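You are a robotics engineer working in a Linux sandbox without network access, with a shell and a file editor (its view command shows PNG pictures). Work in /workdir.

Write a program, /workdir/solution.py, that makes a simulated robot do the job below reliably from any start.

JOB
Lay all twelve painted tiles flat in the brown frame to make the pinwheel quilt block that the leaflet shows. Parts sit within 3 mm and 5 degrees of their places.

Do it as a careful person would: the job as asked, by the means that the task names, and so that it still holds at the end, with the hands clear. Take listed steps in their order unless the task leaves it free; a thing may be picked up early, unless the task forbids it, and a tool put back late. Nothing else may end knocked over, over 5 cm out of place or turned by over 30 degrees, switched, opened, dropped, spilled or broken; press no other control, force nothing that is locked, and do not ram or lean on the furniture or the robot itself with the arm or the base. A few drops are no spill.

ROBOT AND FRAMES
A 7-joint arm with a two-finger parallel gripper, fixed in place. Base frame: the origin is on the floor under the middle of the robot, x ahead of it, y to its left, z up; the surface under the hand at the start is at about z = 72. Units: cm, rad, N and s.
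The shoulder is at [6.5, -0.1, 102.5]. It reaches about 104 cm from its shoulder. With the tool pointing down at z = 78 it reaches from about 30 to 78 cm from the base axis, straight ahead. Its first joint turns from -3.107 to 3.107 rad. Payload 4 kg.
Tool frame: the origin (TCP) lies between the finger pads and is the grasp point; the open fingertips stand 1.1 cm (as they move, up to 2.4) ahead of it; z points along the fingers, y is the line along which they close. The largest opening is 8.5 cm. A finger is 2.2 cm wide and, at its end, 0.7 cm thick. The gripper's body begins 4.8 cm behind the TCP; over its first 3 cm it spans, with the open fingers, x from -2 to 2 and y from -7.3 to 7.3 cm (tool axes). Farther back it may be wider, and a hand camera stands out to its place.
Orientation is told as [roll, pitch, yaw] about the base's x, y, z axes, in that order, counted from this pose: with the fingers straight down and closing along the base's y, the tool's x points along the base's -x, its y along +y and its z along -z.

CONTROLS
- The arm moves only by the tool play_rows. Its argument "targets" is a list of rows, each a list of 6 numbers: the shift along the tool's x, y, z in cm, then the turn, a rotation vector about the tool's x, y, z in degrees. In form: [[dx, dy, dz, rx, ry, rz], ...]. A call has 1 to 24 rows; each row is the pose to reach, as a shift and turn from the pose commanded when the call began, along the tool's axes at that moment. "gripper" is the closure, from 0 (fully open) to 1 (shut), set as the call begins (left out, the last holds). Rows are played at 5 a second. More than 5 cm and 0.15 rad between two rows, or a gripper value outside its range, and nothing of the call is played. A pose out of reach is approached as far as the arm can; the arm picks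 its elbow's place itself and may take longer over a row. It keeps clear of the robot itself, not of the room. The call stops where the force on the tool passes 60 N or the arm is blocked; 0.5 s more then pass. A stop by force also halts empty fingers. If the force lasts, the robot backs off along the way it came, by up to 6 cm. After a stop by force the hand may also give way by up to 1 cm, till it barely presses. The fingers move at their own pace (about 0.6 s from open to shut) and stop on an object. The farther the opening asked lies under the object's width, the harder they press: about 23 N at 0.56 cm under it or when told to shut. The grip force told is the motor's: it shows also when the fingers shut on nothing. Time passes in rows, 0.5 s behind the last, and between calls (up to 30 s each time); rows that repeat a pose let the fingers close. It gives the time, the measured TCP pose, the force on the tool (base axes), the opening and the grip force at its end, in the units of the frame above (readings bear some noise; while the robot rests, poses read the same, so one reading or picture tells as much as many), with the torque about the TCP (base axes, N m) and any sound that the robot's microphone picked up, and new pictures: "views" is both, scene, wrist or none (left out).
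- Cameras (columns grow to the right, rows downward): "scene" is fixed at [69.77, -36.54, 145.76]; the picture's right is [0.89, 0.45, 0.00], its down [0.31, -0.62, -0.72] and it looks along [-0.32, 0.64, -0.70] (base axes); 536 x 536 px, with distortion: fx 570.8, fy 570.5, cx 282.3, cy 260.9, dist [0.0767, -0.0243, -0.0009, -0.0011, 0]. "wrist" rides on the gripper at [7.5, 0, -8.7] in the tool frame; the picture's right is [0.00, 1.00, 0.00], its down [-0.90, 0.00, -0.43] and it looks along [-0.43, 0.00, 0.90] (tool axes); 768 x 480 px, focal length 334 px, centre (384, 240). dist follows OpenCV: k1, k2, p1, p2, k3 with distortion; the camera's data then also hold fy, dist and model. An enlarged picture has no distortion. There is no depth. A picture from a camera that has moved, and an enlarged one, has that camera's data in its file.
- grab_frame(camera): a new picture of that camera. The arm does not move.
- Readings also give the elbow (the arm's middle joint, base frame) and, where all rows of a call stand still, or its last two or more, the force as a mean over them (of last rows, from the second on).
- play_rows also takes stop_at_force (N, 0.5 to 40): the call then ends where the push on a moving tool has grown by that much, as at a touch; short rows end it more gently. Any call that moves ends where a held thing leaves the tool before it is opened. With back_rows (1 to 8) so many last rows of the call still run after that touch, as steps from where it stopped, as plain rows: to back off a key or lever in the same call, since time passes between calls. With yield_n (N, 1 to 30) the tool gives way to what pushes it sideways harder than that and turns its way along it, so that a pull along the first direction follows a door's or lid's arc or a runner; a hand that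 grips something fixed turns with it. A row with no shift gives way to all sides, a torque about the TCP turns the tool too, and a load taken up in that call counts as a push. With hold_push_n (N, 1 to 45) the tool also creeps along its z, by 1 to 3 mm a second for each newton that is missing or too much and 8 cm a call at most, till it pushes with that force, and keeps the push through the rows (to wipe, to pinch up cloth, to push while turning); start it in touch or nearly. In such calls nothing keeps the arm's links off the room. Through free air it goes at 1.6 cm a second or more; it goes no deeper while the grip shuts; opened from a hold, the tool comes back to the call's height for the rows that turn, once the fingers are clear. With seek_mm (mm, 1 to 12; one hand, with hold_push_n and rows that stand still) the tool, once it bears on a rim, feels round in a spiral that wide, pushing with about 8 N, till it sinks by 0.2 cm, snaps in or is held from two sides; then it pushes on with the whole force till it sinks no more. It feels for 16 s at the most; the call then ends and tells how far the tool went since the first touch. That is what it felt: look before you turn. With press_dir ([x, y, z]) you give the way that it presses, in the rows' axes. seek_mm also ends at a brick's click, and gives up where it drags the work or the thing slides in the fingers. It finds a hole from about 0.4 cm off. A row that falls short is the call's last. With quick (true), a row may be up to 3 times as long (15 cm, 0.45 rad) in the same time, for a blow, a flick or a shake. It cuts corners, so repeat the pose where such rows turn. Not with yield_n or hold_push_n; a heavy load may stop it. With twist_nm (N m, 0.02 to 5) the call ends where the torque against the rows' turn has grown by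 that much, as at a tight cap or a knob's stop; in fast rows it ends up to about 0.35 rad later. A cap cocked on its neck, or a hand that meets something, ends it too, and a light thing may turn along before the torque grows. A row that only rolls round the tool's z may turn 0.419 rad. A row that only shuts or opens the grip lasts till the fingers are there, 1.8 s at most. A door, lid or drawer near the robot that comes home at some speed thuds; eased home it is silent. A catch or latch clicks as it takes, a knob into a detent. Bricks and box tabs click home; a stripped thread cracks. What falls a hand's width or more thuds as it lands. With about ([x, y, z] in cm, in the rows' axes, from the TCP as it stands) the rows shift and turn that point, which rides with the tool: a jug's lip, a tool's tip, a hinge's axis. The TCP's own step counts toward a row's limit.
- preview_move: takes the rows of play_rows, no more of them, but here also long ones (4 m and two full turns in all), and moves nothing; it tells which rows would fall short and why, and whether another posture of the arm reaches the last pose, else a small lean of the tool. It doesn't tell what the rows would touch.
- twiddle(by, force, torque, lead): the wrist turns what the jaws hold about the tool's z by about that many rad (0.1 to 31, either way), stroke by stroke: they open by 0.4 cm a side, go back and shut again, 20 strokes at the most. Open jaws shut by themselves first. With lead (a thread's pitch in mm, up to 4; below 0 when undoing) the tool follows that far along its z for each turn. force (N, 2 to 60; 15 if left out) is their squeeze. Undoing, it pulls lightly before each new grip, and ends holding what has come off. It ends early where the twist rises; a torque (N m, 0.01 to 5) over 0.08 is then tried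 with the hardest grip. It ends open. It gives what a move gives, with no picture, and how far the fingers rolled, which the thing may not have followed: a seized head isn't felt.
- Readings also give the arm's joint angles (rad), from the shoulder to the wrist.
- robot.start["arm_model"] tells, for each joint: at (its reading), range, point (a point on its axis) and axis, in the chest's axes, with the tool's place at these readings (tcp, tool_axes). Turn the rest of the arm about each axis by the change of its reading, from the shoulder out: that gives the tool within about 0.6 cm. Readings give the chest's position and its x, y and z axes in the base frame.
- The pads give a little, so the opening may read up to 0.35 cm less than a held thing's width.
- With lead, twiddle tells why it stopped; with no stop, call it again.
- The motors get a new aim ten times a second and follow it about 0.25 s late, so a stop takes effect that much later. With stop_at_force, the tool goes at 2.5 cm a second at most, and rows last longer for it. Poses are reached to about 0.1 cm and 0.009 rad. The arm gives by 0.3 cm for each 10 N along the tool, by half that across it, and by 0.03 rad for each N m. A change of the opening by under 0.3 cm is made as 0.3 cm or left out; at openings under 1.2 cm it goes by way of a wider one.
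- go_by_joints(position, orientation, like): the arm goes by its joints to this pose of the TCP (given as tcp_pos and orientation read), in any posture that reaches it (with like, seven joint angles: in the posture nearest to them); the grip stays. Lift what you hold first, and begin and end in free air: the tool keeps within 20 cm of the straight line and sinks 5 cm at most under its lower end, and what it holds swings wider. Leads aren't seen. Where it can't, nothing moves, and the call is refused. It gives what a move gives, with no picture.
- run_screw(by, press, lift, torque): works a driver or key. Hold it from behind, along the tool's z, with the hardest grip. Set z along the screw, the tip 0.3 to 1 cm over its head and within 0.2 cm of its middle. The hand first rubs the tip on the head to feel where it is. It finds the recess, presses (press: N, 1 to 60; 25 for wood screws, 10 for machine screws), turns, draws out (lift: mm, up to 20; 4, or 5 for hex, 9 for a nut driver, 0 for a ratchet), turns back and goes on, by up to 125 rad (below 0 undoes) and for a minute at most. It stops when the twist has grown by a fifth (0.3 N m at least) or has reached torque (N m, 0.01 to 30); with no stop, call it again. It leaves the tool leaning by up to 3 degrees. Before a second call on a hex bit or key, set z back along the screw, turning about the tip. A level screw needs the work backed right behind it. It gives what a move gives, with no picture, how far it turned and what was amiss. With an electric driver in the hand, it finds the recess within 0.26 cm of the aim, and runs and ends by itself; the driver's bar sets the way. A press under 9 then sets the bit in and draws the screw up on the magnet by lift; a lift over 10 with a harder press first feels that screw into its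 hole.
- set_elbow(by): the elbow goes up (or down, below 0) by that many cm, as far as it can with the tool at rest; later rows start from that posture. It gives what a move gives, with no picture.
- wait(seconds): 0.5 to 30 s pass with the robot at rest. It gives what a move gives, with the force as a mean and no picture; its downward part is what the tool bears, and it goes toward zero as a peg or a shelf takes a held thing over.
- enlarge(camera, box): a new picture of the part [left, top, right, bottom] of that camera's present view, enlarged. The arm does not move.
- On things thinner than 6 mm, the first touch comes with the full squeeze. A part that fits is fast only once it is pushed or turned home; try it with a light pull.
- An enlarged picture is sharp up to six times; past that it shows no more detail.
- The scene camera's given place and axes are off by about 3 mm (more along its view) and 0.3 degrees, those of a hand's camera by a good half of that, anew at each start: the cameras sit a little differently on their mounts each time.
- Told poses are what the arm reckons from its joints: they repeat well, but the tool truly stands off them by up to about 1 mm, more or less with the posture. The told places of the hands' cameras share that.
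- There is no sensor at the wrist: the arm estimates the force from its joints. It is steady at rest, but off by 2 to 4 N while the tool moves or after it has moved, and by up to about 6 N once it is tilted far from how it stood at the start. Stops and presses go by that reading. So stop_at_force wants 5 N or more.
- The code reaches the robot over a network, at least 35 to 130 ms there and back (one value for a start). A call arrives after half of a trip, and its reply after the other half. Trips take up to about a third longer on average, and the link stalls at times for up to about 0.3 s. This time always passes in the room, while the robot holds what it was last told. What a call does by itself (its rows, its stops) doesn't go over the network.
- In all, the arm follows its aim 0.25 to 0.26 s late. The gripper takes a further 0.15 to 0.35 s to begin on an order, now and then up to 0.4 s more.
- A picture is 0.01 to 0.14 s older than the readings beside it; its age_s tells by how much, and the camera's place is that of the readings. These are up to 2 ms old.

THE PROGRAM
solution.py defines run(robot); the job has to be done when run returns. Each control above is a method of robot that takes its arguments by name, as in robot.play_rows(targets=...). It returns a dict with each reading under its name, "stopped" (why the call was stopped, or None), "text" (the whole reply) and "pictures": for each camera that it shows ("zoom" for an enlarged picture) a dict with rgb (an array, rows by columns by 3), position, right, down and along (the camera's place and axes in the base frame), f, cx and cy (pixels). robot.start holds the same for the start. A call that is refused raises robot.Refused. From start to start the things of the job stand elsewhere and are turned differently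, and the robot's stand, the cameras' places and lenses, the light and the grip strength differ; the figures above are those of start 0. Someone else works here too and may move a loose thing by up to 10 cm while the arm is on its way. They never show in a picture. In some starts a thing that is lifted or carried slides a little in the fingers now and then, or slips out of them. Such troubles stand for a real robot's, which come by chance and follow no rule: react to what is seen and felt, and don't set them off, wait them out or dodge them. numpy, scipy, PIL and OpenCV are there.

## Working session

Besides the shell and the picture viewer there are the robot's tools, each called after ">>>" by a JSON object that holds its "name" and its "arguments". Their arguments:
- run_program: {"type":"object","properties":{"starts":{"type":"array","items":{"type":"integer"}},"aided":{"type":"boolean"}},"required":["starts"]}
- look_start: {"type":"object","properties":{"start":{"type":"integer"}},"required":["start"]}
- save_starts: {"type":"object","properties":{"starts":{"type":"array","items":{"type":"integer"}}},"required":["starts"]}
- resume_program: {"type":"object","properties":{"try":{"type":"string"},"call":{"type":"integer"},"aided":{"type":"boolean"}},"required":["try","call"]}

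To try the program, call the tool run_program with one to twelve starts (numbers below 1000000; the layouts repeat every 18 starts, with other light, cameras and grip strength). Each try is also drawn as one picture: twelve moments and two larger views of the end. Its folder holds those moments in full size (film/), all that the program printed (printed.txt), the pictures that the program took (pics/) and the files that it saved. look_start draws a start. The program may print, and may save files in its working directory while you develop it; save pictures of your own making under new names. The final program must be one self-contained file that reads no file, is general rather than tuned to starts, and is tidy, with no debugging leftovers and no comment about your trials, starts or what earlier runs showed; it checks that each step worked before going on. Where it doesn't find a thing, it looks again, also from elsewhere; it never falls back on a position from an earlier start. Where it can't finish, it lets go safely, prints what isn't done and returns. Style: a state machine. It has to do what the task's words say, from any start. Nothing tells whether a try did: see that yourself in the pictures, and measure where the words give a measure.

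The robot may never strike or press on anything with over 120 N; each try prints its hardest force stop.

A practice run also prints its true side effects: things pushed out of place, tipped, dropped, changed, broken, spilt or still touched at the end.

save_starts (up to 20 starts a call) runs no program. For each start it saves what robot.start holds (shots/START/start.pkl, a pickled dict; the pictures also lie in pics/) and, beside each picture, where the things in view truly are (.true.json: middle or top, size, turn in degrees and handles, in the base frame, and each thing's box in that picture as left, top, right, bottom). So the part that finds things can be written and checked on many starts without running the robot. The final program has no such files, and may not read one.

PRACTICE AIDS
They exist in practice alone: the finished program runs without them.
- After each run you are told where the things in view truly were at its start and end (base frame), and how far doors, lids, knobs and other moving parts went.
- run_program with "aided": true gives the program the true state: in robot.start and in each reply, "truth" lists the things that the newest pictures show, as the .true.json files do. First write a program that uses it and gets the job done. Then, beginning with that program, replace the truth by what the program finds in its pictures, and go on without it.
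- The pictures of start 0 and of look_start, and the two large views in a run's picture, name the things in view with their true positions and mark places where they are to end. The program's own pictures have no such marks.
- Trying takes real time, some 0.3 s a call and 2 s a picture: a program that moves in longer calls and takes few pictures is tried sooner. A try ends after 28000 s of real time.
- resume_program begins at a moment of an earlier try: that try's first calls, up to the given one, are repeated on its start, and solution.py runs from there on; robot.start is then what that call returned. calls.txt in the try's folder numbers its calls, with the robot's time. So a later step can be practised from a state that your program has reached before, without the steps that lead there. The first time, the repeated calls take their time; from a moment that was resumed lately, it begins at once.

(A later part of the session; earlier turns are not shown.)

```bash
cd /workdir && sed -n 1,420p src/e_job.py
```

```text
# ---------------------------------------------------------------- the job

GRIP_DEPTH = 0.55
BACK_OFF = 4.5
HOVER_GAP = 0.25
PUSH_GAP = 0.45
LEAST_ROOM = 0.12
CLOSE_UP = [114, 0, 654, 338]
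MAX_TRIES, MAX_MENDS = 16, 6

# tool is the pose to close at, and held is the tile's pose in tool axes once it is lifted.
Grasp = namedtuple("Grasp", "cost tool opening held room")
Push = namedtuple("Push", "gain start end")


def grip_on(width, flip, pitch, roll, offset, depth):
    """The tool's pose in a tile's axes, with the fingertips' middle at a depth under the top face."""
    axes = turn((roll, 0, 0)) @ turn((0, pitch, 0)) @ turn(UP * flip) @ DOWN
    return Pose((offset, 0, -depth), axes) @ Pose(-UP * fingertip_lead(width))


class Job:
    """The state machine. Each state is a method that returns the next state, or None at the end.

    number is the slot being worked on, tile the tile, and held its pose in tool axes while it is held.
    """

    def __init__(self, robot):
        self.arm = Arm(robot)
        self.grey, self.mount = USUAL_GREY, Pose()
        self.table = None
        self.number = self.tile = self.grasp = self.held = self.push = None
        self.clearing = False
        self.tries = Counter()

    def run(self):
        state = self.find_frame
        while state:
            try:
                state = state()
            except Stopped:
                state = self.recover

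    def spent(self, key, limit):
        self.tries[key] += 1
        return self.tries[key] > limit

    # ------------------------------------------------------------ looking and moving

    @property
    def up(self):
        """The direction of the design's top, towards the leaflet."""
        return self.table.frame.pose.yaw + np.pi / 2

    def easy_facing(self):
        return self.up + np.clip(wrap(facing_of(self.arm.aim) - self.up), -1.6, 1.6)

    def look(self, box=None):
        view = View(self.arm.picture(box=box), self.grey, self.mount)
        view.blank_hand(self.arm.pose, self.arm.opening)
        if self.table:
            view.learn_grey(self.table.bare_board())
        if self.held:
            self.tile.pose = self.arm.pose @ self.held
        return view

    def tip_points(self, opening):
        """Points on the fingertips and on what they hold, in tool axes."""
        load = [Tile(self.tile.colour, self.held).corners()] if self.held else []
        return np.vstack([finger_points(opening), *load])

    def leaflet_room(self, tool):
        if not (self.table and self.table.leaflet):
            return np.inf
        return self.table.leaflet.distance(tool(np.vstack([HAND_BODY, self.tip_points(6.0)]))).min()

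    def finger_room(self, tool, opening, tile):
        """How far the tool can sink before its fingertips meet something other than the tile."""
        points = tool(finger_points(opening))
        return min(solid.room_under(points) for solid in self.table.solids(tool.p, tile))

    def viewpoint(self, point, facing, height, aside=0.0):
        """A tool pose that shows a point from a height, leant about the point as far as it has to be."""
        place = Pose.level(point, facing)((0.24 * height - CAMERA[0], aside, height + CAMERA[2]))
        across = heading(self.arm.azimuth(point) - np.pi / 2)
        options = []
        for lean, spin in product(np.arange(-0.3, 0.7, 0.05), (0, -0.4, 0.4, -0.8, 0.8)):
            tool = Pose(point, turn(across * lean) @ turn(UP * spin)) @ hand_down(place - point, facing)
            trouble = max(self.arm.strain(tool) - 0.6, 0) + max(2.0 - self.leaflet_room(tool), 0)
            options.append((10 * trouble + abs(lean) + abs(spin) / 2, tool))
        return min(options, key=lambda option: option[0])[1]

    def travel(self, goal, opening=None):
        """Go from one raised pose to another, keeping in front of the leaflet."""
        ends, back, middle = (self.arm.aim, goal), heading(self.up), self.table.board.pose.p
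        needed = min(1.5, *map(self.leaflet_room, ends)) - 0.1
        for limit in (np.inf, 10, 6, 2, -2):
            vias = [end.moved(-back * max((end.p - middle) @ back - limit, 0)) for end in ends]
            if all(self.leaflet_room(pose) >= needed for pose in self.arm.way(*vias, 2.0)):
                break
        self.arm.move(*(vias if limit < np.inf else ()), goal, opening=opening)

    def raised(self, tool):
        """The pose, lifted until the fingers and what they hold pass over everything on the table."""
        lowest = tool(np.vstack([self.tip_points(0.0), self.tip_points(self.arm.opening)]))[:, 2].min()
        return tool.moved(UP * max(self.table.highest() + 2.0 - lowest, 0))

    def rise(self):
        self.arm.move(self.raised(self.arm.aim), stride=1.0)

    def stroke(self, start, end):
        """Lower the shut fingertips beside a tile, push it, draw back and rise."""
        arm = self.arm
        self.travel(self.raised(start), opening=0)
        if arm.creep(start, stride=0.4):
            arm.creep(end, stride=0.1 + norm(end.p - start.p) / 20)
            arm.move(arm.aim.moved((start.p - end.p) * 0.2 / norm(start.p - end.p)))
        self.rise()

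    def measure_hold(self, view):
        """Fit the held tile and the frame to one view, so that the camera's errors cancel between them.

        Returns for each whether it matches the view.
        """
        slides = [(0, 0), (0, 0.15), (0, -0.15), (0.8, 0), (-0.8, 0), (0, 0.35), (0, -0.35), (0, 0.6), (0, -0.6)]
        starts = [self.tile.pose @ Pose((shift, 0, 0), turn((0, pitch, 0))) for shift, pitch in slides]
        tile_seen = fit_from(self.tile, starts, [view], self.table.block(), HELD_SPREAD, 0.8) > 0.55
        if tile_seen:
            self.held = self.arm.pose.inverse() @ self.tile.pose
        return tile_seen, self.table.refit_block(view, [self.tile])

    # ------------------------------------------------------------ planning

    def way_to_lay(self, tile, held):
        """The held pose, the right way round, if it lets the tile go straight into its slot; else None."""
        place = self.table.place(self.number)
        held = min(tile.ways(held), key=lambda way: abs(self.arm.swing(place @ way.inverse())))
        return held if self.can_lay(tile, held) else None

    def can_lay(self, tile, held):
        depth = -held.inverse()(finger_points(tile.width))[:, 2].min()
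        tool = self.table.place(self.number) @ held.inverse()
        return (not self.clearing and 0.25 < depth < 0.9 and Pose(R=tool.R @ DOWN).tilt < 0.2
                and self.arm.strain(tool) < 1 and self.leaflet_room(tool) > 1)

    def plan_grasp(self, tile):
        """The grasp that is most nearly square to the tile and that the arm and the fingers have room for."""
        width, solids = tile.width, self.table.solids(tile.pose.p, tile)
        offsets = (0, -2, 2, -4, 4) if tile.colour == "blue" else (0,)
        shapes = grid(np.arange(-6, 7) * 0.08, np.arange(-4, 5) * 0.06, offsets, (1.6, 0.8))
        oddities = np.abs(shapes - [0, 0, 0, 1.6]) @ [4, 10, 0.1, 0.5]
        best = Grasp(np.inf, None, None, None, None)
        for oddity, (pitch, roll, offset, spare) in zip(np.sort(oddities), shapes[oddities.argsort()]):
            if oddity >= best.cost:
                break
            depth = GRIP_DEPTH + 0.3 * width * abs(roll) + 0.5 * abs(pitch)
            for flip in (0, np.pi):
                tool = tile.pose @ grip_on(width, flip, pitch, roll, offset, depth)
                strain = max(self.arm.strain(tool), self.arm.strain(tool @ Pose(-UP * BACK_OFF)))
                cost = oddity + 0.6 * strain + 30 * max(strain - 1, 0)
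                cost += 0.08 * abs(self.arm.swing(tool) - self.arm.swing(self.arm.aim))
                if cost >= best.cost:
                    continue
                fingers = tool(np.vstack([finger_points(width + spare), finger_points(width + 0.2)]))
                room = min(solid.distance(fingers).min() for solid in solids)
                cost += 3 * max(0.35 - room, 0) + 30 * max(LEAST_ROOM - room, 0)
                cost += 3 * max(1.2 - self.leaflet_room(tool), 0)
                held = grip_on(width, flip, pitch, 0, offset, depth).inverse()
                if cost < best.cost and not self.way_to_lay(tile, held):
                    cost += 0.7
                if cost < best.cost:
                    best = Grasp(cost, tool, width + spare, held, room)
        return best

    def plan_push(self, tile, goal, least_gain):
        """The straight push with the shut fingertips that takes a tile nearest to a goal, or None."""
        middle = tile.outline.mean(0)
        radius = norm(tile.outline - middle) / np.sqrt(len(tile.outline))
        best = None
        for ((a, b, _), normal), lever in product(zip(tile.rims(), tile.normals), (0, -1, 1, -2, 2, -5, 5)):
            share = ((middle - a) @ (b - a) / norm(b - a) + lever) / norm(b - a)
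            facing = goal.yaw + np.arctan2(normal[1], normal[0])
            point, outward = np.r_[a + share * (b - a), 0], heading(facing)
            edge = tile.pose(point) + outward * THICK * max(-tile.pose.R[:, 2] @ outward, 0)
            length = (edge - goal(point)) @ outward
            gain = length / np.hypot(1, lever / radius)
            if not 0.12 < share < 0.88 or gain <= (best.gain if best else least_gain):
                continue
            over = edge + outward * (FINGER_WIDTH / 2 + PUSH_GAP) + UP * (fingertip_lead(0) + 3)
            path = [hand_down(over - outward * step, facing) for step in np.linspace(0, PUSH_GAP + length, 4)]
            depth = min(1.1, min(self.finger_room(pose, 0, tile) for pose in path) - 3.15)
            ways = [[pose.moved(-UP * (3 + depth)) @ spun(flip) for pose in (path[0], path[-1])] for flip in (0, np.pi)]
            ways = [ends for ends in ways if all(self.arm.strain(end) < 1 < self.leaflet_room(end) for end in ends)]
            if depth > 0.35 and ways:
                best = Push(gain, *min(ways, key=lambda ends: abs(self.arm.swing(ends[0]))))
        return best

    def free_spot(self):
        """The held tile's pose at a free and handy spot on the board."""
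        table, arm, tile = self.table, self.arm, self.tile
        shapes = [np.c_[shape, np.zeros(len(shape))] for shape in (tile.outline, rectangle(2.6, tile.width + 4))]
        spots = [table.board.pose @ Pose.level((x, y, THICK), yaw)
                 for x, y, yaw in product(range(-36, 37, 2), np.arange(-12, 12.1, 1.5), np.arange(8) * np.pi / 4)]
        spots = [spot for spot in spots if table.beyond_board(spot(shapes[0])) < -0.2]
        outlines = [np.array([spot(shape)[:, :2] for spot in spots]) for shape in shapes]
        room = np.min([gap_between(outline, thing.top()[:, :2])
                       for outline in outlines for thing in (table.frame, *table.loose)], axis=0)

        def cost(index):
            tool = spots[index] @ self.held.inverse()
            square = spots[index] @ grip_on(tile.width, 0, 0, 0, 0, GRIP_DEPTH)
            return (3 * max(1.2 - room[index], 0) + 3 * arm.strain(tool) + max(4 - self.leaflet_room(tool), 0)
                    + 0.5 * abs(abs(arm.swing(square)) - np.pi / 2) + 0.01 * norm(tool.p - arm.aim.p)
                    + 0.1 * max(abs(norm(square.p[:2] - arm.shoulder[:2]) - 48) - 14, 0))

        return spots[min(np.argsort(-room)[:max(300, (room > 1.2).sum())], key=cost)]

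    # ------------------------------------------------------------ states: getting to know the table

    def find_frame(self):
        """Go to where the scene camera shows the frame; failing that, look around with the hand."""
        arm, rim_z = self.arm, TABLE_Z + BOARD_THICK + FRAME_HEIGHT
        if self.spent("start", 4):
            return self.give_up
        self.table, views = None, [View(arm.picture("scene"))]
        score, guess = spot_frame(views[0], rim_z)
        points = [guess.p] if score > 0.3 else []
        points += [(*(arm.shoulder + 48 * heading(angle))[:2], rim_z) for angle in (0, 0.5, 1, -0.5, -1, 1.5, -1.5)]
        for point in np.array(points):
            try:
                arm.unfold(self.viewpoint(point, arm.azimuth(point) - 1.4, 40))
            except Stopped:
                continue
            arm.move(arm.aim, opening=WIDE_OPEN)
            views.append(self.look())
            frame = locate_frame(views[-1], rim_z, 1.0)
            if frame:
                wings = grid(np.r_[-38:-18, 18:38], np.arange(-8, 9), [-FRAME_HEIGHT])
                poses = [frame.flat_at(frame.p[2]) @ spun(k * np.pi / 2) for k in range(4)]
                poses = [pose for pose in poses if pose.R[:, 1] @ (pose.p - arm.shoulder) > 0]
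                self.table = Table(max(poses, key=lambda pose: sum(view.paint("grey", pose(wings))[0].sum()
                                                                   for view in views)))
                return self.touch_floor
        return self.find_frame

    def touch_floor(self):
        """Feel the height of the frame's floor, which the camera alone cannot tell apart from its mount."""
        table, arm = self.table, self.arm
        expected = table.rim_z - RIM_HEIGHT + fingertip_lead(0)
        above = hand_down((*table.frame.pose.p[:2], expected + 3), facing_of(arm.aim))
        arm.move(above, opening=0)
        arm.move(above.moved(-UP * 2))
        touched = not arm.creep(above.moved(-UP * 4), stride=0.12)
        error = arm.pose.p[2] - expected
        arm.move(above.moved(UP * 5), stride=2.0)
        if not touched or abs(error) > 0.9:
            return self.find_frame
        self.table = Table(table.frame.pose.moved(UP * error))
        return self.calibrate_camera

    def calibrate_camera(self):
        views = []
        for facing, height in ((-1.7, 24), (-0.9, 16), (0, 24), (0.9, 16), (1.7, 24)):
            self.arm.move(self.viewpoint(self.table.frame.pose.p, self.up + facing, height), opening=WIDE_OPEN)
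            views.append(self.look())
        self.grey = np.mean([view.grey for view in views], axis=0)
        mount, share = calibrate(self.table.frame, views)
        if share < 0.85:
            return self.find_frame
        self.mount = mount
        return self.survey

    def survey(self):
        """Look along the whole board; later rounds look from other places and farther out."""
        table, views, rounds = self.table, [], self.tries["survey"]
        if self.spent("survey", 8):
            return self.give_up
        places = (-42, -24, 0, 24, 42) if rounds % 2 == 0 else (-52, -33, -13, 13, 33, 52)
        centres = [table.board.pose((x, 0, THICK)) for x in places]
        for x, centre in zip(places, centres):
            facing = self.up + (np.pi / 2 - 0.3 * (rounds // 2)) * (1 if x <= 0 else -1)
            self.travel(self.viewpoint(centre, facing, 36), opening=WIDE_OPEN)
            views.append(self.look())
        if not table.leaflet:
            fit([table.board], views, [], [3, 3, 0.01, 0.001, 0.001, 0.05], (2, 1.5, 1, 0.5, 0.3, 0.2))
            table.leaflet = spot_leaflet(views, table.frame.pose)
        for view, centre in zip(views, centres):
            table.take_stock(view, centre, 30)
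        return self.verify if table.laid else self.choose

    # ------------------------------------------------------------ states: one tile

    def choose(self):
        """Clear strays out of the frame first; else fill the next slot in the leaflet's order."""
        table = self.table
        self.number = next((number for number in range(len(DESIGN)) if number not in table.laid), None)
        if self.number is None:
            return self.report
        if self.spent(self.number, MAX_TRIES):
            return self.give_up
        self.clearing = bool(table.strays())
        tiles = table.strays()[:1] or [tile for tile in table.loose if tile.colour == DESIGN[self.number].colour]
        if not tiles:
            return self.survey
        self.grasp, self.tile = min(((self.plan_grasp(tile), tile) for tile in tiles), key=lambda pair: pair[0].cost)
        return self.inspect

    def inspect(self):
        """Measure the tile from one side and from just over the grasp, and end there."""
        table, last = self.table, self.tile
        facing = facing_of(self.grasp.tool)
        aside = -7 * np.sign(heading(facing + np.pi / 2) @ (last.pose.p - table.board.pose.p) or 1)
        self.travel(self.viewpoint(last.pose.p, facing, 19, aside), opening=WIDE_OPEN)
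        views = [self.look()]
        table.take_stock(views[0], last.pose.p, 16)
        self.tile = tile = table.nearest(last.colour, last.pose.p, 3.0)
        if tile is None:
            return self.choose
        self.grasp = self.plan_grasp(tile)
        for _ in range(3):
            self.travel(self.grasp.tool @ Pose(-UP * BACK_OFF), opening=tile.width + 2.4)
            views.append(self.look())
            if fit_loose(tile, views, table.things()) < 0.6 or table.is_gone(views[-1], tile):
                break
            before, self.grasp = self.grasp, self.plan_grasp(tile)
            change = before.tool.step_to(self.grasp.tool)
            if self.grasp.room < LEAST_ROOM or self.tries["miss"] >= 2:
                return self.shove
            if norm(change[:3]) < 1.5 and norm(change[3:]) < 0.25:
                return self.pick
        if self.tries[self.number] % 3 == 0:
            table.loose.remove(tile)
        return self.choose

    def shove(self):
        """Push a tile that the fingers cannot get around to where they can."""
        table, tile, here = self.table, self.tile, self.tile.pose
        solids, underside = table.solids(here.p, tile), tile.face_points() - here.R[:, 2] * (THICK - 0.3)
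        self.tries["miss"], options = 0, []
        for normal, length in product(tile.normals, (1.5, 3.0, 6.0)):
            way = -spun(here.yaw)((*normal, 0)) * length
            push = self.plan_push(tile, here.moved(way), length / 2)
            if push:
                swept = np.vstack([underside + way * share for share in (0.3, 0.6, 1.0)])
                clash = max(0, *(-solid.distance(swept).min() for solid in solids))
                tile.pose = here.moved(way)
                cost = self.plan_grasp(tile).cost + 15 * clash + max(table.beyond_board(tile.pose.p) + 2, 0)
                options.append((cost + 0.1 * length, push, tile.pose))
                tile.pose = here
        if not options:
            self.travel(self.grasp.tool @ Pose(-UP * BACK_OFF))
            return self.pick
        _, push, goal = min(options, key=lambda option: option[0])
        self.rise()
        self.stroke(push.start, push.end)
        tile.pose = goal
        return self.verify if self.clearing else self.choose

    def pick(self):
        arm, tile, grasp = self.arm, self.tile, self.grasp
        arm.move(grasp.tool @ Pose(-UP * 1.8), stride=1.5, opening=grasp.opening)
        if arm.creep(grasp.tool, stride=0.3) or norm(arm.pose.p - grasp.tool.p) < 0.25:
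            arm.grip(tile.width - 0.7)
            if arm.loaded and abs(arm.opening - tile.width) < 0.4:
                self.table.loose.remove(tile)
                self.held, self.tries["miss"] = grasp.held, 0
                self.rise()
                return self.carry
            arm.grip(grasp.opening)
        self.tries["miss"] += 1
        arm.move(grasp.tool @ Pose(-UP * BACK_OFF), stride=1.5)
        return self.choose

    def carry(self):
        if not self.arm.loaded:
            return self.recover
        held = self.way_to_lay(self.tile, self.held)
        if not held:
            return self.set_aside
        self.held = held
        self.travel(self.raised(self.table.place(self.number) @ held.inverse()))
        self.tries["align"] = self.tries["insert"] = 0
        return self.align

    def align(self):
        """Bring the tile just over its gap, by what one picture shows of both."""
        table, arm = self.table, self.arm
        tile_seen, frame_seen = self.measure_hold(self.look())
        if not arm.loaded:
            return self.recover
        if not frame_seen:
            return self.refind_frame
        if not tile_seen or not self.can_lay(self.tile, self.held):
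            return self.set_aside
        hover = table.roomiest(self.number).moved(UP * (THICK + HOVER_GAP)) @ self.held.inverse()
        error = arm.pose.step_to(hover)
        if norm(error[:3]) < 0.25 and norm(error[3:]) < 0.03:
            return self.insert
        if self.spent("align", 8):
            return self.set_aside
        arm.move(hover.moved(UP * max(-error[2] - 1, 0.3)), hover, stride=1.0)
        return self.align

    def insert(self):
        """Lower the tile past its neighbours, then past the rim, as far as the fingers can follow."""
        table, arm, tile = self.table, self.arm, self.tile
        places = table.roomiest(self.number), table.roomiest(self.number, rails=True), table.aim(self.number)
        entry, low, final = (place @ self.held.inverse() for place in places)
        room = min(self.finger_room(tool.moved(UP * THICK), tile.width + 0.6, tile) for tool in (entry, low, final))
        height = max(THICK - room + 0.12, 0.1)
        if height > THICK - 0.25:
            return self.set_aside
        halfway = max(height, THICK - 0.4)
        arm.move(entry.moved(UP * (THICK + HOVER_GAP)))
        arm.creep(entry.moved(UP * halfway), low.moved(UP * halfway), low.moved(UP * height), stride=0.15)
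        seen = all(self.measure_hold(self.look()))
        if not arm.loaded:
            return self.recover
```

```bash
cd /workdir && sed -n '421,$p' src/e_job.py; cat dev/mk.sh dev/sum.py dev/resume.py dev/t8.py dev/calls.py
```

```text
        error = tile.pose.step_to(table.aim(self.number))
        sunk = tile.top()[:, 2].max() < table.seat_z + min(height + 0.3, THICK - 0.15)
        if seen and sunk and norm(error[:2]) < 0.9 and abs(error[5]) < 0.1:
            return self.release
        self.rise()
        return self.set_aside if self.spent("insert", 4) else self.align

    def release(self):
        """Slide the tile to its aim, which also pushes back neighbours that stand in the way, and let go."""
        table, arm, tile = self.table, self.arm, self.tile
        aim = table.aim(self.number)
        slid = Pose((*aim.p[:2], tile.pose.p[2]), turn(UP * (aim.yaw - tile.pose.yaw)) @ tile.pose.R)
        arm.creep(slid @ self.held.inverse(), stride=0.1)
        arm.grip(tile.width + 0.6)
        tile.pose, self.held = aim, None
        table.laid[self.number], self.tries["mend", self.number] = tile, 0
        self.rise()
        return self.verify

    def set_aside(self):
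        """Put the tile down on a free spot of the board, to take it again squarely."""
        table, arm, tile = self.table, self.arm, self.tile
        self.rise()
        for _ in range(3):
            spot = self.free_spot()
            tool = spot @ self.held.inverse()
            self.travel(self.raised(tool).moved(UP * 2))
            table.take_stock(self.look(), spot.p, 14, [tile])
            shape = Tile(tile.colour, spot).top()[:, :2]
            if all(gap_between(shape, other.top()[:, :2]) > 0.4 for other in table.loose):
                break
        arm.move(tool.moved(UP * 2), stride=2.0)
        arm.creep(tool.moved(UP * max(0.1, 2.15 - self.finger_room(arm.aim, tile.width, tile))), stride=0.3)
        if not arm.loaded:
            return self.recover
        arm.grip(tile.width + 1.2)
        tile.pose, self.held = spot, None
        table.loose.append(tile)
        self.rise()
        return self.verify

    # ------------------------------------------------------------ states: checking and mending

    def verify(self):
        """Look at the frame from two places, and measure each tile in it against the frame."""
        table, facing, views = self.table, self.easy_facing(), []
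        for aside in (-6, 6):
            self.travel(self.viewpoint(table.frame.pose.p, facing, 26, aside), opening=WIDE_OPEN)
            view, frame = self.look(CLOSE_UP), Frame(table.frame.pose)
            if fit([frame], [view], table.things()[1:], BLOCK_SPREAD, FINE_REACHES)[0] < 0.6:
                return self.refind_frame
            view.camera = table.frame.pose @ frame.pose.inverse() @ view.camera
            views.append(view)
        table.refit_laid(views)
        table.take_stock(views[-1], table.frame.pose.p, 15)
        if [number for number in range(len(DESIGN)) if number not in table.laid and table.adopt(number)]:
            table.refit_laid(views)
        return self.judge

    def judge(self):
        """Decide whether a laid tile needs a push or a press, or has to come out again.

        A full block with a tile out of place is drawn tighter, by pushing the strips from their aims to their places.
        """
        table = self.table
        if table.strays() and len(table.laid) < len(DESIGN):
            return self.choose
        full = len(table.laid) == len(DESIGN)
        if full and max(map(table.misplacement, table.laid)) < 0.83:
            return self.report
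        for number, tile in sorted(table.laid.items(), key=lambda item: not table.is_raised(item[1])):
            self.number, self.tile = number, tile
            tighten = full and not table.is_raised(tile)
            self.push = self.plan_push(tile, *((table.place(number), 0.05) if tighten else (table.aim(number), 0.16)))
            if (self.push or table.is_raised(tile)) and not self.spent(("mend", number), MAX_MENDS):
                return self.nudge if self.push else self.press
            if table.misplacement(number) > 2:
                table.loose.append(table.laid.pop(number))
                break
        return self.choose

    def nudge(self):
        table, push = self.table, self.push
        self.travel(self.raised(push.start), opening=0)
        before = table.frame.pose
        if table.refit_block(self.look()):
            shift = table.frame.pose(before.inverse()(push.start.p)) - push.start.p
            self.stroke(push.start.moved(shift * [1, 1, 0]), push.end.moved(shift * [1, 1, 0]))
        return self.verify

    def press(self):
        """Press lightly on the raised side of a tile that is caught in its gap."""
        points = self.tile.face_points()
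        point = points[points[:, 2] >= np.percentile(points[:, 2], 65)].mean(0)
        tool = hand_down((*point[:2], self.table.seat_z + fingertip_lead(0) + 0.05), self.easy_facing())
        self.travel(self.raised(tool), opening=0)
        self.arm.creep(tool, stride=0.25, force=10)
        self.rise()
        return self.verify

    def refind_frame(self):
        """The frame is not where it was: look for it from higher up, from one side and then the other."""
        table = self.table
        if self.spent("refind", 12):
            return self.give_up
        self.rise()
        self.travel(self.viewpoint(table.frame.pose.p, self.up + (-1) ** self.tries["refind"] * 1.4, 40))
        found, yaw = locate_frame(self.look(), table.rim_z, 0.05), table.frame.pose.yaw
        if not found:
            return self.refind_frame
        table.put_frame(Pose.level((*found.p[:2], table.rim_z), yaw + wrap(found.yaw - yaw, np.pi / 2)))
        return self.carry if self.held else self.verify

    def recover(self):
        """After a stopped move or a lost tile: get clear, and look where the tile has come to lie."""
        arm = self.arm
        if self.spent("recover", 60):
            return self.give_up
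        arm.aim = arm.pose
        if not (self.table and self.table.leaflet):
            arm.move(arm.aim.moved(UP * 5))
            return self.find_frame
        arm.play([arm.aim] * 2)
        if self.held and arm.loaded:
            self.rise()
            return self.carry
        self.held = None
        point = arm.pose.flat_at(self.table.rim_z).p
        self.rise()
        self.travel(self.viewpoint(point, facing_of(arm.aim), 30), opening=WIDE_OPEN)
        self.table.take_stock(self.look(), point, 24)
        return self.verify if self.table.frame.distance(point)[0] < 14 else self.choose

    def give_up(self):
        """Lower what is held until it rests, let go and get clear."""
        arm = self.arm
        with suppress(Stopped):
            if self.held and arm.loaded:
                drop = arm.aim(self.tip_points(arm.opening))[:, 2].min() - TABLE_Z
                arm.creep(arm.aim.moved(-UP * drop), stride=0.4)
                arm.grip(self.tile.width + 1.2)
            arm.move(arm.aim.moved(UP * 8), stride=1.5)
        return self.report

    def report(self):
        laid = self.table.laid if self.table else {}
        undone = [f"{slot.colour} tile {number + 1} is {'out of place' if number in laid else 'not laid'}"
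                  for number, slot in enumerate(DESIGN) if number not in laid or self.table.misplacement(number) > 1]
        print("Not done: " + ", ".join(undone) if undone else "All twelve tiles lie in their places.")


def run(robot):
    Job(robot).run()
#!/bin/sh
cd /workdir
if [ "$1" = final ]; then cat src/[a-z]_*.py > solution.py; else cat src/[a-z]_*.py dev/rec.py dev/dbg.py $1 > solution.py; fi
python3 -c "import solution" && wc -l solution.py; rm -rf __pycache__
# compact summary of runs: odd events, final offsets (own measure), final offsets by the truth (if aided)
__name__='x'; exec(open('/workdir/dev/t6.py').read())
import re,os
normal={'choose>inspect','inspect>pick','pick>carry','align>align','align>insert','insert>release','verify>judge','find_frame>touch_floor','touch_floor>calibrate_camera','calibrate_camera>survey','survey>choose','judge>report','report>None'}
for run in sys.argv[1:]:
    T=open(run+'/trace.txt').read().splitlines(); ev=[]
    for l in T:
        m=re.match(r'\[(\d+)\] (\S+)( STOPPED)?',l)
        if m and m[2] not in normal: ev.append(f'{m[1]}:{m[2]}')
        elif 'stopped:' in l and not l.strip().startswith('[7]'): ev.append(l.split()[0]+('slip' if 'left the tool' in l else 'touch' if 'as was asked' in l else l[l.index('stopped in'):][:60] if 'stopped in' in l else l))
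    fin=[float(l.split()[-1]) for l in T if re.match(r'  \d+ \(',l)]
    print(os.path.basename(run),'n',len(fin),'worst %.2f'%(max(fin or [9])*.3),'|',' '.join(ev)[:900])
# python3 dev/resume.py RUN CALL [state or function] [extra.py]: build a solution.py that goes on from that call
import pickle,sys,os
S=[s for s in pickle.load(open(sys.argv[1]+'/snaps.pkl','rb')) if s[0]==int(sys.argv[2])]
assert S,'no snapshot'
name=sys.argv[3] if len(sys.argv)>3 else S[0][1]
open('/workdir/dev/_resume.py','w').write((open(sys.argv[4]).read() if len(sys.argv)>4 else '')+f'\ninf=np.inf\nRESUME=({name!r},{S[0][2]!r})\n')
print(S[0][:2],'->',name); os.system('/workdir/dev/mk.sh dev/_resume.py')
exec(open('/workdir/dev/replay.py').read())
want=[int(x) for x in sys.argv[2].split(',')]; ims=[]; box=[int(x) for x in sys.argv[3].split(',')] if len(sys.argv)>3 else (134,0,634,340)
sc=float(sys.argv[4]) if len(sys.argv)>4 else 1.5
_look=Job.look; pend=[]
def flush(j):
    for i,v in pend:
        b=j.table.things()+([j.tile] if j.held else []); im=draw(v,[x for x in b if norm(x.pose.p-v.camera.p)<32],b,sc=sc)
        ims.append(label(im[int(box[1]*sc):int(box[3]*sc),int(box[0]*sc):int(box[2]*sc)],i))
    pend.clear()
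def look(j,box=None):
    v=_look(j,box); i=len(j.arm.robot.log)-1
    if i in want: pend.append((i,v))
    return v
Job.look=look
_p3=Arm.play
def p3(s,*a,**k):
    flush(J); return _p3(s,*a,**k)
Arm.play=p3
import io,contextlib
J=Job(Replay(load(sys.argv[1]),max(want))); buf=io.StringIO()
try:
    with contextlib.redirect_stdout(buf): J.run()
except Done: flush(J)
print('\n'.join(x[:200] for x in buf.getvalue().splitlines()[-4:]))
sheet(ims,2)
__name__='x'; exec(open('/workdir/dev/t6.py').read())
L=load(sys.argv[1]); a,b=int(sys.argv[2]),int(sys.argv[3]); ims=[]
for i in range(a,min(b+1,len(L))):
    n,kw,r=L[i]
    if 'tcp_pos' in r: print(i,n,len(kw.get('targets',[])),{k:round(v,2) for k,v in kw.items() if isinstance(v,(int,float))},r['time_s'],r['tcp_pos'],r['orientation'],r['force'],r['gripper_width'],r['finger_force'],(r['stopped'] or '')[:50])
    else:
        f=[t for t in things(L,i) if 'frame' in t['name']]; print(i,n,[(t['centre'],t['yaw'],t['tilt']) for t in f]); ims.append(label(rgb(L,i),i))
if ims: sheet(ims,3 if len(ims)>4 else 2,.66 if len(ims)>4 else .9)
```

```bash
cd /workdir && cat dev/t6.py dev/replay.py dev/dbg.py dev/rec.py dev/lib.py; python3 dev/sum.py runs/015_start*; sed -n '/^\[2[5-9][0-9]\]/,$p' runs/015_start2/trace.txt | head -5; ls runs | tail -20
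```

```text
exec(open('dev/lib.py').read())
def tool_of(r): return Pose(r['tcp_pos'],Rotation.from_euler('xyz',r['orientation']).as_matrix()@turn(UP*np.pi)@DOWN)
def view_at(L,i,grey=USUAL_GREY,mount=Pose()):
    v=View(list(unpack(L[i][2])['pictures'].values())[-1],grey,mount); j=i
    while 'tcp_pos' not in L[j][2]: j-=1
    v.blank_hand(tool_of(L[j][2]),L[j][2]['gripper_width']); return v
def things(L,i):
    t=L[i][2].get('truth') or []
    return t['things'] if isinstance(t,dict) else t
if __name__=='__main__':
  for run in sys.argv[1:]:
    L=load(run); P=pics(L); T={t['name']:t for i in P for t in things(L,i)}
    f=T['block frame']; F=Pose.level((*f['centre'][:2],74.1),np.radians(f['yaw'])); print({k:v for k,v in T['quilt block leaflet'].items() if k!='box'})
    lf=T['quilt block leaflet']; ly=np.radians(lf['yaw'])
    for i in P[-4:-1]:
        v=view_at(L,i); v.learn_grey(F(grid(np.arange(-40,40.),np.arange(-15,12.),[-1.5])))
        foot=Pose.level((*lf['centre'][:2],72),ly)@Pose((0,-9.6,0)); lp=leaflet_on(foot)
        out=[]
        for pts in (lp.pose(grid(np.arange(-19,19.),[-14.3],[0])),lp.pose(grid(np.arange(-19,19.),np.arange(-13,0.),[0])),foot(grid((-24,24),np.arange(0,6.),[0]))):
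            s,seen=v.shades(v.project(pts)); s=s[seen]
            if len(s): out.append(np.round(np.percentile(np.c_[s[:,1],s[:,0]-s[:,1]-(s[:,2]-s[:,1])/2],[20,50,80],axis=0).T.ravel(),2))
        print(i,*out)
# replay a recorded run against the present sources: python3 dev/replay.py RUN [last call]
__name__='x'; exec(open('/workdir/dev/t6.py').read()); exec(open('/workdir/dev/rec.py').read()); exec(open('/workdir/dev/dbg.py').read())
class Done(BaseException): pass
class Replay:
    class Refused(Exception): pass
    def __init__(s,L,last=None):
        s.L=L; s.last=last or len(L)-1; s.start=unpack(L[0][2]); s.log=[L[0]]; s.truth=s.start.get('truth')
    def __getattr__(s,n):
        def f(**kw):
            i=len(s.log)
            if i>s.last: raise Done
            if s.L[i][0]!=n: print('DIVERGED',i,n,s.L[i][0]); raise Done
            s.log.append(s.L[i]); r=unpack(s.L[i][2]); s.truth=r.get('truth') or s.truth
            if 'tcp_pos' in r and n=='play_rows': s.sync=tool_of(r)
            return r
        return f
_play=Arm.play
def _p2(s,poses,**o):
    ok=True
    for first in range(0,len(poses),24):
        r=s.robot.play_rows(); s.read(r); s.aim=poses[min(first+23,len(poses)-1)]
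        if r['stopped']: s.aim=s.pose; return False
        if norm(s.aim.p-s.pose.p)>.5: print('   (off by',s.aim.p-s.pose.p,')'); s.aim=s.pose
    return True
Arm.play=_p2
def replay(run,last=None):
    j=Job(Replay(load(run),last))
    try: j.run()
    except Done: pass
    return j
if sys.argv[0].endswith('replay.py'): replay(sys.argv[1],int(sys.argv[2]) if len(sys.argv)>2 else None)
def _tt(t):
    y=np.radians(t['yaw']); c=np.array(t['centre'])+[0,0,.7]
    if 'strip' in t['name']: u=Tile('blue',Pose.level(c,y))
    elif 'tri' in t['name']: u=Tile(t['name'].split()[0],Pose.level(c+heading(y+np.radians(225))*TRIANGLE_HEIGHT/2,y+np.radians(135)))
    else: return None
    u.tilt=t['tilt']; return u
def _f(v,n=2): return '('+' '.join(f'{x:.{n}f}' for x in np.atleast_1d(v))+')'
def _err(job,tile):
    T=job.arm.robot.truth
    if not T: return ''
    us=[u for u in map(_tt,T) if u and u.colour==tile.colour]
    if not us: return 'no truth'
    u=min(us,key=lambda u:norm(u.pose.p-tile.pose.p))
    return f"err{_f(tile.pose.p-u.pose.p)} dyaw {np.degrees(wrap(tile.pose.yaw-u.pose.yaw,np.pi)):.1f} tilt {np.degrees(tile.pose.tilt):.0f}/{u.tilt}"
def _off(job,n,pose):
    o=(job.table.frame.pose@DESIGN[n].place).inverse()@pose
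    return f"{_f(o.p)} {np.degrees(wrap(o.yaw,np.pi)):.1f}d t{np.degrees(o.tilt):.1f}"
def _gaps(job,n,tile):
    a=tile.top()[:,:2]; g=[float(gap_between(a,t.top()[:,:2])) for k,t in job.table.laid.items() if k!=n]+[float(gap_between(a,r.top()[:,:2])) for r in job.table.frame.rails() if tile.colour=='blue']
    return _f([x for x in g if x<.6])
_Q=[]; _SNAPS=[]; RESUME=None
_ff=fit_from
def fit_from(*a,**k):
    q=_ff(*a,**k); _Q.append(q); return q
_fit=fit
def fit(b,*a,**k):
    q=_fit(b,*a,**k)
    if isinstance(b[0],Frame): _Q.append(q[0])
    return q
def _trace(name):
    f=getattr(Job,name)
    def g(j):
        _SNAPS.append((len(j.arm.robot.log)-1,name,_enc(j,set())))
        i=len(j.arm.robot.log); _Q.clear(); t0=time.process_time()
        try: nx=f(j)
        except Stopped: print(f'[{i}] {name} STOPPED',j.arm.pose.p,j.arm.opening,j.arm.squeeze); raise
        n=getattr(nx,'__name__',None); x=''
        if name=='calibrate_camera': x=f'{j.mount.p} {j.table.frame.pose.p} {np.degrees(j.table.frame.pose.yaw):.2f}'
        if name in('survey','recover'): x=' '.join(t.colour[0] for t in j.table.loose) if j.table else ''
        if name=='choose' and n=='inspect': x=f'slot {j.number} {j.tile.colour} {_f(j.tile.pose.p,1)} cost {j.grasp.cost:.2f}'
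        if name=='inspect' and n=='pick':
            r=turn_vector((j.tile.pose.inverse()@j.grasp.tool).R@DOWN@turn(-UP*Pose(R=(j.tile.pose.inverse()@j.grasp.tool).R@DOWN).yaw))
            x=f'q{_Q[-1]:.2f} {_err(j,j.tile)} cost {j.grasp.cost:.2f} rp{_f(np.degrees(r[:2]),0)} swing {j.arm.swing(j.grasp.tool):.1f}'
        if name=='pick': x=f'w {j.arm.opening} f {j.arm.squeeze}'
        if name in('align','insert') and j.held and j.number is not None:
            d=j.grasp.held.inverse()@j.held
            x=f'q{_f(_Q[-2:])} hold{_f(d.p)}{_f(np.degrees(turn_vector(d.R)),1)} at {_off(j,j.number,j.tile.pose)} gaps{_gaps(j,j.number,j.tile)}'
            if name=='insert': x+=f" q3 {[l for l in j.arm.robot.log if 'joint angles' in l[2]][-1][2]['joint angles'][2]:.1f} sw {j.arm.swing(j.arm.aim):.1f}"
        if name=='verify' and j.number in j.table.laid: x=f'q{_f(_Q)} {_off(j,j.number,j.table.laid[j.number].pose)} gaps{_gaps(j,j.number,j.table.laid[j.number])} {_err(j,j.table.laid[j.number])}'
        if name=='report':
            x='\n'+'\n'.join(f'  {k} {_off(j,k,t.pose)} {j.table.misplacement(k):.2f}' for k,t in (j.table.laid.items() if j.table else []))
        if name=='judge' and n in('nudge','press'): x=f'slot {j.number} {_off(j,j.number,j.tile.pose)} gain {j.push.gain if j.push else 0:.2f}'
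        if name=='verify' and j.number not in j.table.laid: x=f'q{_f(_Q)} laid {list(j.table.laid)} strays {[(t.colour,_f(t.pose.p,1),round(np.degrees(t.pose.tilt))) for t in j.table.strays()]}'
        if name=='inspect' and n=='shove': x=f'room {j.grasp.room:.2f} cost {j.grasp.cost:.2f}'
        if (name,n) not in(('carry','align'),('release','verify'),('judge','choose')): print(f'[{i}] {name}>{n} {x}')
        return nx
    g.__name__=name; setattr(Job,name,g)
for _n in 'find_frame touch_floor calibrate_camera survey choose inspect pick carry align insert release set_aside verify refind_frame recover report give_up nudge judge press shove'.split():
    if hasattr(Job,_n): _trace(_n)
def run(robot):
    r=Rec(robot)
    import io,contextlib
    buf=io.StringIO()
    try:
        with contextlib.redirect_stdout(buf):
            if RESUME:
                j=_dec(RESUME[1],{},r)
                if RESUME[0] in globals(): globals()[RESUME[0]](j)
                else: j.find_frame=getattr(j,RESUME[0]); j.run()
            else: Job(r).run()
    except Exception: traceback.print_exc()
    pickle.dump(_SNAPS,open('snaps.pkl','wb'))
    open('trace.txt','w').write(buf.getvalue()); r.save(); print(*[l[:150] for l in buf.getvalue().splitlines() if l.startswith(('All','Not'))])
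def _enc(o,memo):
    if isinstance(o,Pose): return {'_':'Pose','p':o.p.tolist(),'R':o.R.tolist()}
    if isinstance(o,np.ndarray): return {'_':'arr','v':o.tolist()}
    if isinstance(o,np.generic): return o.item()
    if isinstance(o,Grasp): return {'_':'Grasp','v':[_enc(x,memo) for x in o]}
    if isinstance(o,Push): return {'_':'Push','v':[_enc(x,memo) for x in o]}
    if isinstance(o,Counter): return {'_':'Counter','v':list(o.items())}
    if isinstance(o,dict): return {'_':'dict','v':[(k,_enc(v,memo)) for k,v in o.items()]}
    if isinstance(o,(list,tuple)): return [_enc(x,memo) for x in o]
    if isinstance(o,(Prism,Table,Arm,Job)):
        if id(o) in memo: return {'_':'ref','id':id(o)}
        memo.add(id(o)); return {'_':'obj','c':type(o).__name__,'id':id(o),'v':{k:_enc(v,memo) for k,v in vars(o).items() if k not in('robot','find_frame')}}
    return o
class _Blank:
    def __init__(s): s.clearing=False; s.push=None
def _dec(o,memo,robot):
    if isinstance(o,list): return [_dec(x,memo,robot) for x in o]
    if not isinstance(o,dict): return o
    k=o['_']
    if k=='Pose': return Pose(o['p'],o['R'])
    if k=='arr': return np.array(o['v'])
    if k=='Grasp': return Grasp(*(_dec(o['v'],memo,robot)+[1])[:5])
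    if k=='Push': return Push(*_dec(o['v'],memo,robot))
    if k=='Counter': return Counter({(tuple(a) if isinstance(a,list) else a):b for a,b in o['v']})
    if k=='dict': return {a:_dec(b,memo,robot) for a,b in o['v']}
    if k=='ref': return memo[o['id']]
    x=memo[o['id']]=object.__new__(globals()[o['c']])
    for a,b in o['v'].items(): setattr(x,a,_dec(b,memo,robot))
    if o['c']=='Arm': x.robot=robot
    if o['c']=='Job':
        for a,b in vars(_Blank()).items(): vars(x).setdefault(a,b)
        if x.grey[0]>0: x.grey=x.grey-np.log(255)
    return x

# ======== development only: record everything
import pickle, time, traceback
np.set_printoptions(precision=2, suppress=True, linewidth=200)
class Rec:
    def __init__(s, robot):
        s.r=robot; s.Refused=robot.Refused; s.start=robot.start; s.log=[('start',{},s.pack(robot.start))]; s.truth=robot.start.get('truth'); s.t=0
    def pack(s,r):
        r=dict(r); r['pictures']={k:dict(p,rgb=cv2.imencode('.png',p['rgb'])[1]) for k,p in (r.get('pictures') or {}).items()}; return r
    def __getattr__(s,n):
        def f(**kw):
            t0=time.time(); r=getattr(s.r,n)(**kw); r['real']=time.time()-t0; s.log.append((n,kw,s.pack(r)))
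            if r.get('truth'): s.truth=r['truth']
            s.t=r.get('time_s',s.t)
            if r.get('stopped'): print(f'   [{len(s.log)-1}] stopped:',str(r['stopped'])[:90])
            return r
        return f
    def save(s): pickle.dump(s.log,open('log.pkl','wb')); print('cpu',round(time.process_time()),{k:round(sum(l[2].get('real',0) for l in s.log if l[0]==k)) for k in ('play_rows','grab_frame')})
import pickle,json,glob,time,sys
for f in sorted(glob.glob('/workdir/src/[a-z]_*.py')): exec(compile(open(f).read(),f,'exec'))
np.set_printoptions(precision=3,suppress=True,linewidth=160)
def truth_tile(t):
    y=np.radians(t['yaw']); c=np.array(t['centre'])+[0,0,.7]
    if 'strip' in t['name']: return Tile('blue',Pose.level(c,y))
    if 'tri' in t['name']: return Tile(t['name'].split()[0],Pose.level(c+heading(y+np.radians(225))*TRIANGLE_HEIGHT/2,y+np.radians(135)))
def draw(view,bodies,others=(),edges=True,sc=1):
    im=np.clip(view.light**(1/2.2)*255-4,0,255).astype(np.uint8); im=cv2.resize(im,None,fx=sc,fy=sc,interpolation=cv2.INTER_CUBIC)
    cs,_=cv2.findContours(cv2.resize((view.clear<0.5).astype(np.uint8),None,fx=sc,fy=sc,interpolation=cv2.INTER_NEAREST),cv2.RETR_LIST,cv2.CHAIN_APPROX_SIMPLE); cv2.drawContours(im,cs,-1,(255,0,255),1)
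    for b in bodies:
        if edges:
            P,A,m,w=measure_edges(view,b,others,0.05)
            for p,mm,ww in zip((view.project(P)+.5)*sc-.5,m,w): cv2.circle(im,tuple(np.round(p*16).astype(int)),20,(0,255,0) if ww>.3 and abs(mm)<.06 else (255,0,0),-1,cv2.LINE_AA,4)
        else:
            uv=(view.project(b.corners()[:len(b.outline)])+.5)*sc-.5
            cv2.polylines(im,[np.round(uv*16).astype(np.int32)],True,(0,255,0),1,cv2.LINE_AA,4)
    return im
def sheet(ims,nc=2,sc=1,name='dev/v.png'):
    H=max(i.shape[0] for i in ims); W=max(i.shape[1] for i in ims)
    ims=[cv2.copyMakeBorder(i,0,H-i.shape[0],0,W-i.shape[1],0) for i in ims]
    while len(ims)%nc: ims.append(ims[0]*0)
    M=np.vstack([np.hstack(ims[i:i+nc]) for i in range(0,len(ims),nc)])
    cv2.imwrite(name,cv2.resize(M,None,fx=sc,fy=sc,interpolation=cv2.INTER_AREA)[...,::-1])
def load(run):
    L=pickle.load(open(f'{run}/log.pkl','rb'))
    return L
def unpack(r):
    r=dict(r); r['pictures']={k:dict(p,rgb=cv2.imdecode(p['rgb'],1)) for k,p in r['pictures'].items()}; return r
def pics(L): return [i for i,l in enumerate(L) if l[2]['pictures'] and i]
def label(im,t):
    im=im.copy(); cv2.putText(im,str(t),(5,22),0,.7,(255,0,255),2); return im
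def rgb(L,i): return list(unpack(L[i][2])['pictures'].values())[-1]['rgb']
015_start1 n 3 worst 0.10 | [103]slip 103:carry 104:recover>verify [120]slip 120:carry 121:recover>verify 129:choose>survey 129:survey>verify 145:inspect>choose 151:inspect>shove 155:shove>choose 161:inspect>shove [167]touch 165:shove>choose 169:inspect>choose 173:inspect>choose 177:inspect>choose 181:choose>survey 181:survey>verify 195:inspect>shove 199:shove>choose 205:inspect>choose 209:choose>survey 209:survey>verify 225:inspect>choose 231:inspect>choose 235:choose>survey 235:survey>verify 249:choose>give_up 249:give_up>report
015_start2 n 12 worst 0.30 | 206:inspect>shove 210:shove>pick 218:align>set_aside [223]touch 219:set_aside>verify 230:inspect>choose 256:inspect>choose 258:inspect>shove 262:shove>pick 283:inspect>choose 331:judge>nudge 331:nudge>verify 342:judge>nudge 342:nudge>verify 353:judge>nudge 353:nudge>verify 364:judge>nudge 364:nudge>verify 375:judge>nudge 375:nudge>verify 386:judge>nudge 386:nudge>verify 397:choose>report
015_start3 n 12 worst 0.14 | [125]slip 125:carry 126:recover>verify 134:inspect>choose 138:inspect>choose 142:inspect>choose 154:carry>set_aside 154:set_aside>verify 165:judge>nudge 165:nudge>verify [189]slip 188:insert>recover 191:recover>verify 199:judge>nudge 199:nudge>verify
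015_start4 n 12 worst 0.14 | [127]slip 127:carry 128:recover>verify 144:carry>set_aside 144:set_aside>verify 177:inspect>shove 181:shove>choose [195]slip 195:carry 196:recover>verify 204:inspect>shove [211]touch 208:shove>verify 226:carry>set_aside 226:set_aside>verify 294:align>set_aside 295:set_aside>verify
015_start6 n 11 worst 0.13 | 51:inspect>choose 55:inspect>choose 261:inspect>choose 265:inspect>choose 269:inspect>choose 281:carry>set_aside 281:set_aside>verify 295:inspect>choose 319:inspect>choose 323:inspect>choose 327:inspect>choose 331:choose>survey 331:survey>verify 347:inspect>choose 351:inspect>choose 355:inspect>choose 359:inspect>choose 363:inspect>choose 365:inspect>choose 369:inspect>choose 373:inspect>choose 377:choose>survey 377:survey>verify 391:inspect>choose 395:inspect>choose 399:choose>survey 399:survey>verify 415:choose>give_up 415:give_up>report
015_start7 n 12 worst 0.15 | 95:inspect>choose 99:inspect>choose
015_start8 n 12 worst 0.15 | 126:align>set_aside 127:set_aside>verify 160:inspect>shove 164:shove>pick [169]slip 169:carry 170:recover>verify 290:inspect>shove 294:shove>pick 299:carry>set_aside 299:set_aside>verify
015_start9 n 12 worst 0.13 | 
[252] verify>judge q(0.97 0.99 0.74 0.88 0.98 0.84 1.00 0.98 1.00 1.00 0.97 1.00 0.96) (0.07 0.07 0.01) 0.3d t0.1 gaps(0.00 0.27 0.21 0.18 0.04 0.34) err(-0.15 0.06 -0.04) dyaw 0.3 tilt 0/0
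[256] choose>inspect slot 9 cream (46.7 7.5 74.7) cost 0.03
[256] inspect>choose 
[258] choose>inspect slot 9 cream (7.5 43.7 73.4) cost 0.15
[258] inspect>shove room -0.21 cost 13.87
007_start0
007_start13
007_start8
008_start0
009_start0
010_start0
011_start0
011_start13
012_start0
013_start0
014_start13
014_start5
015_start1
015_start2
015_start3
015_start4
015_start6
015_start7
015_start8
015_start9
```

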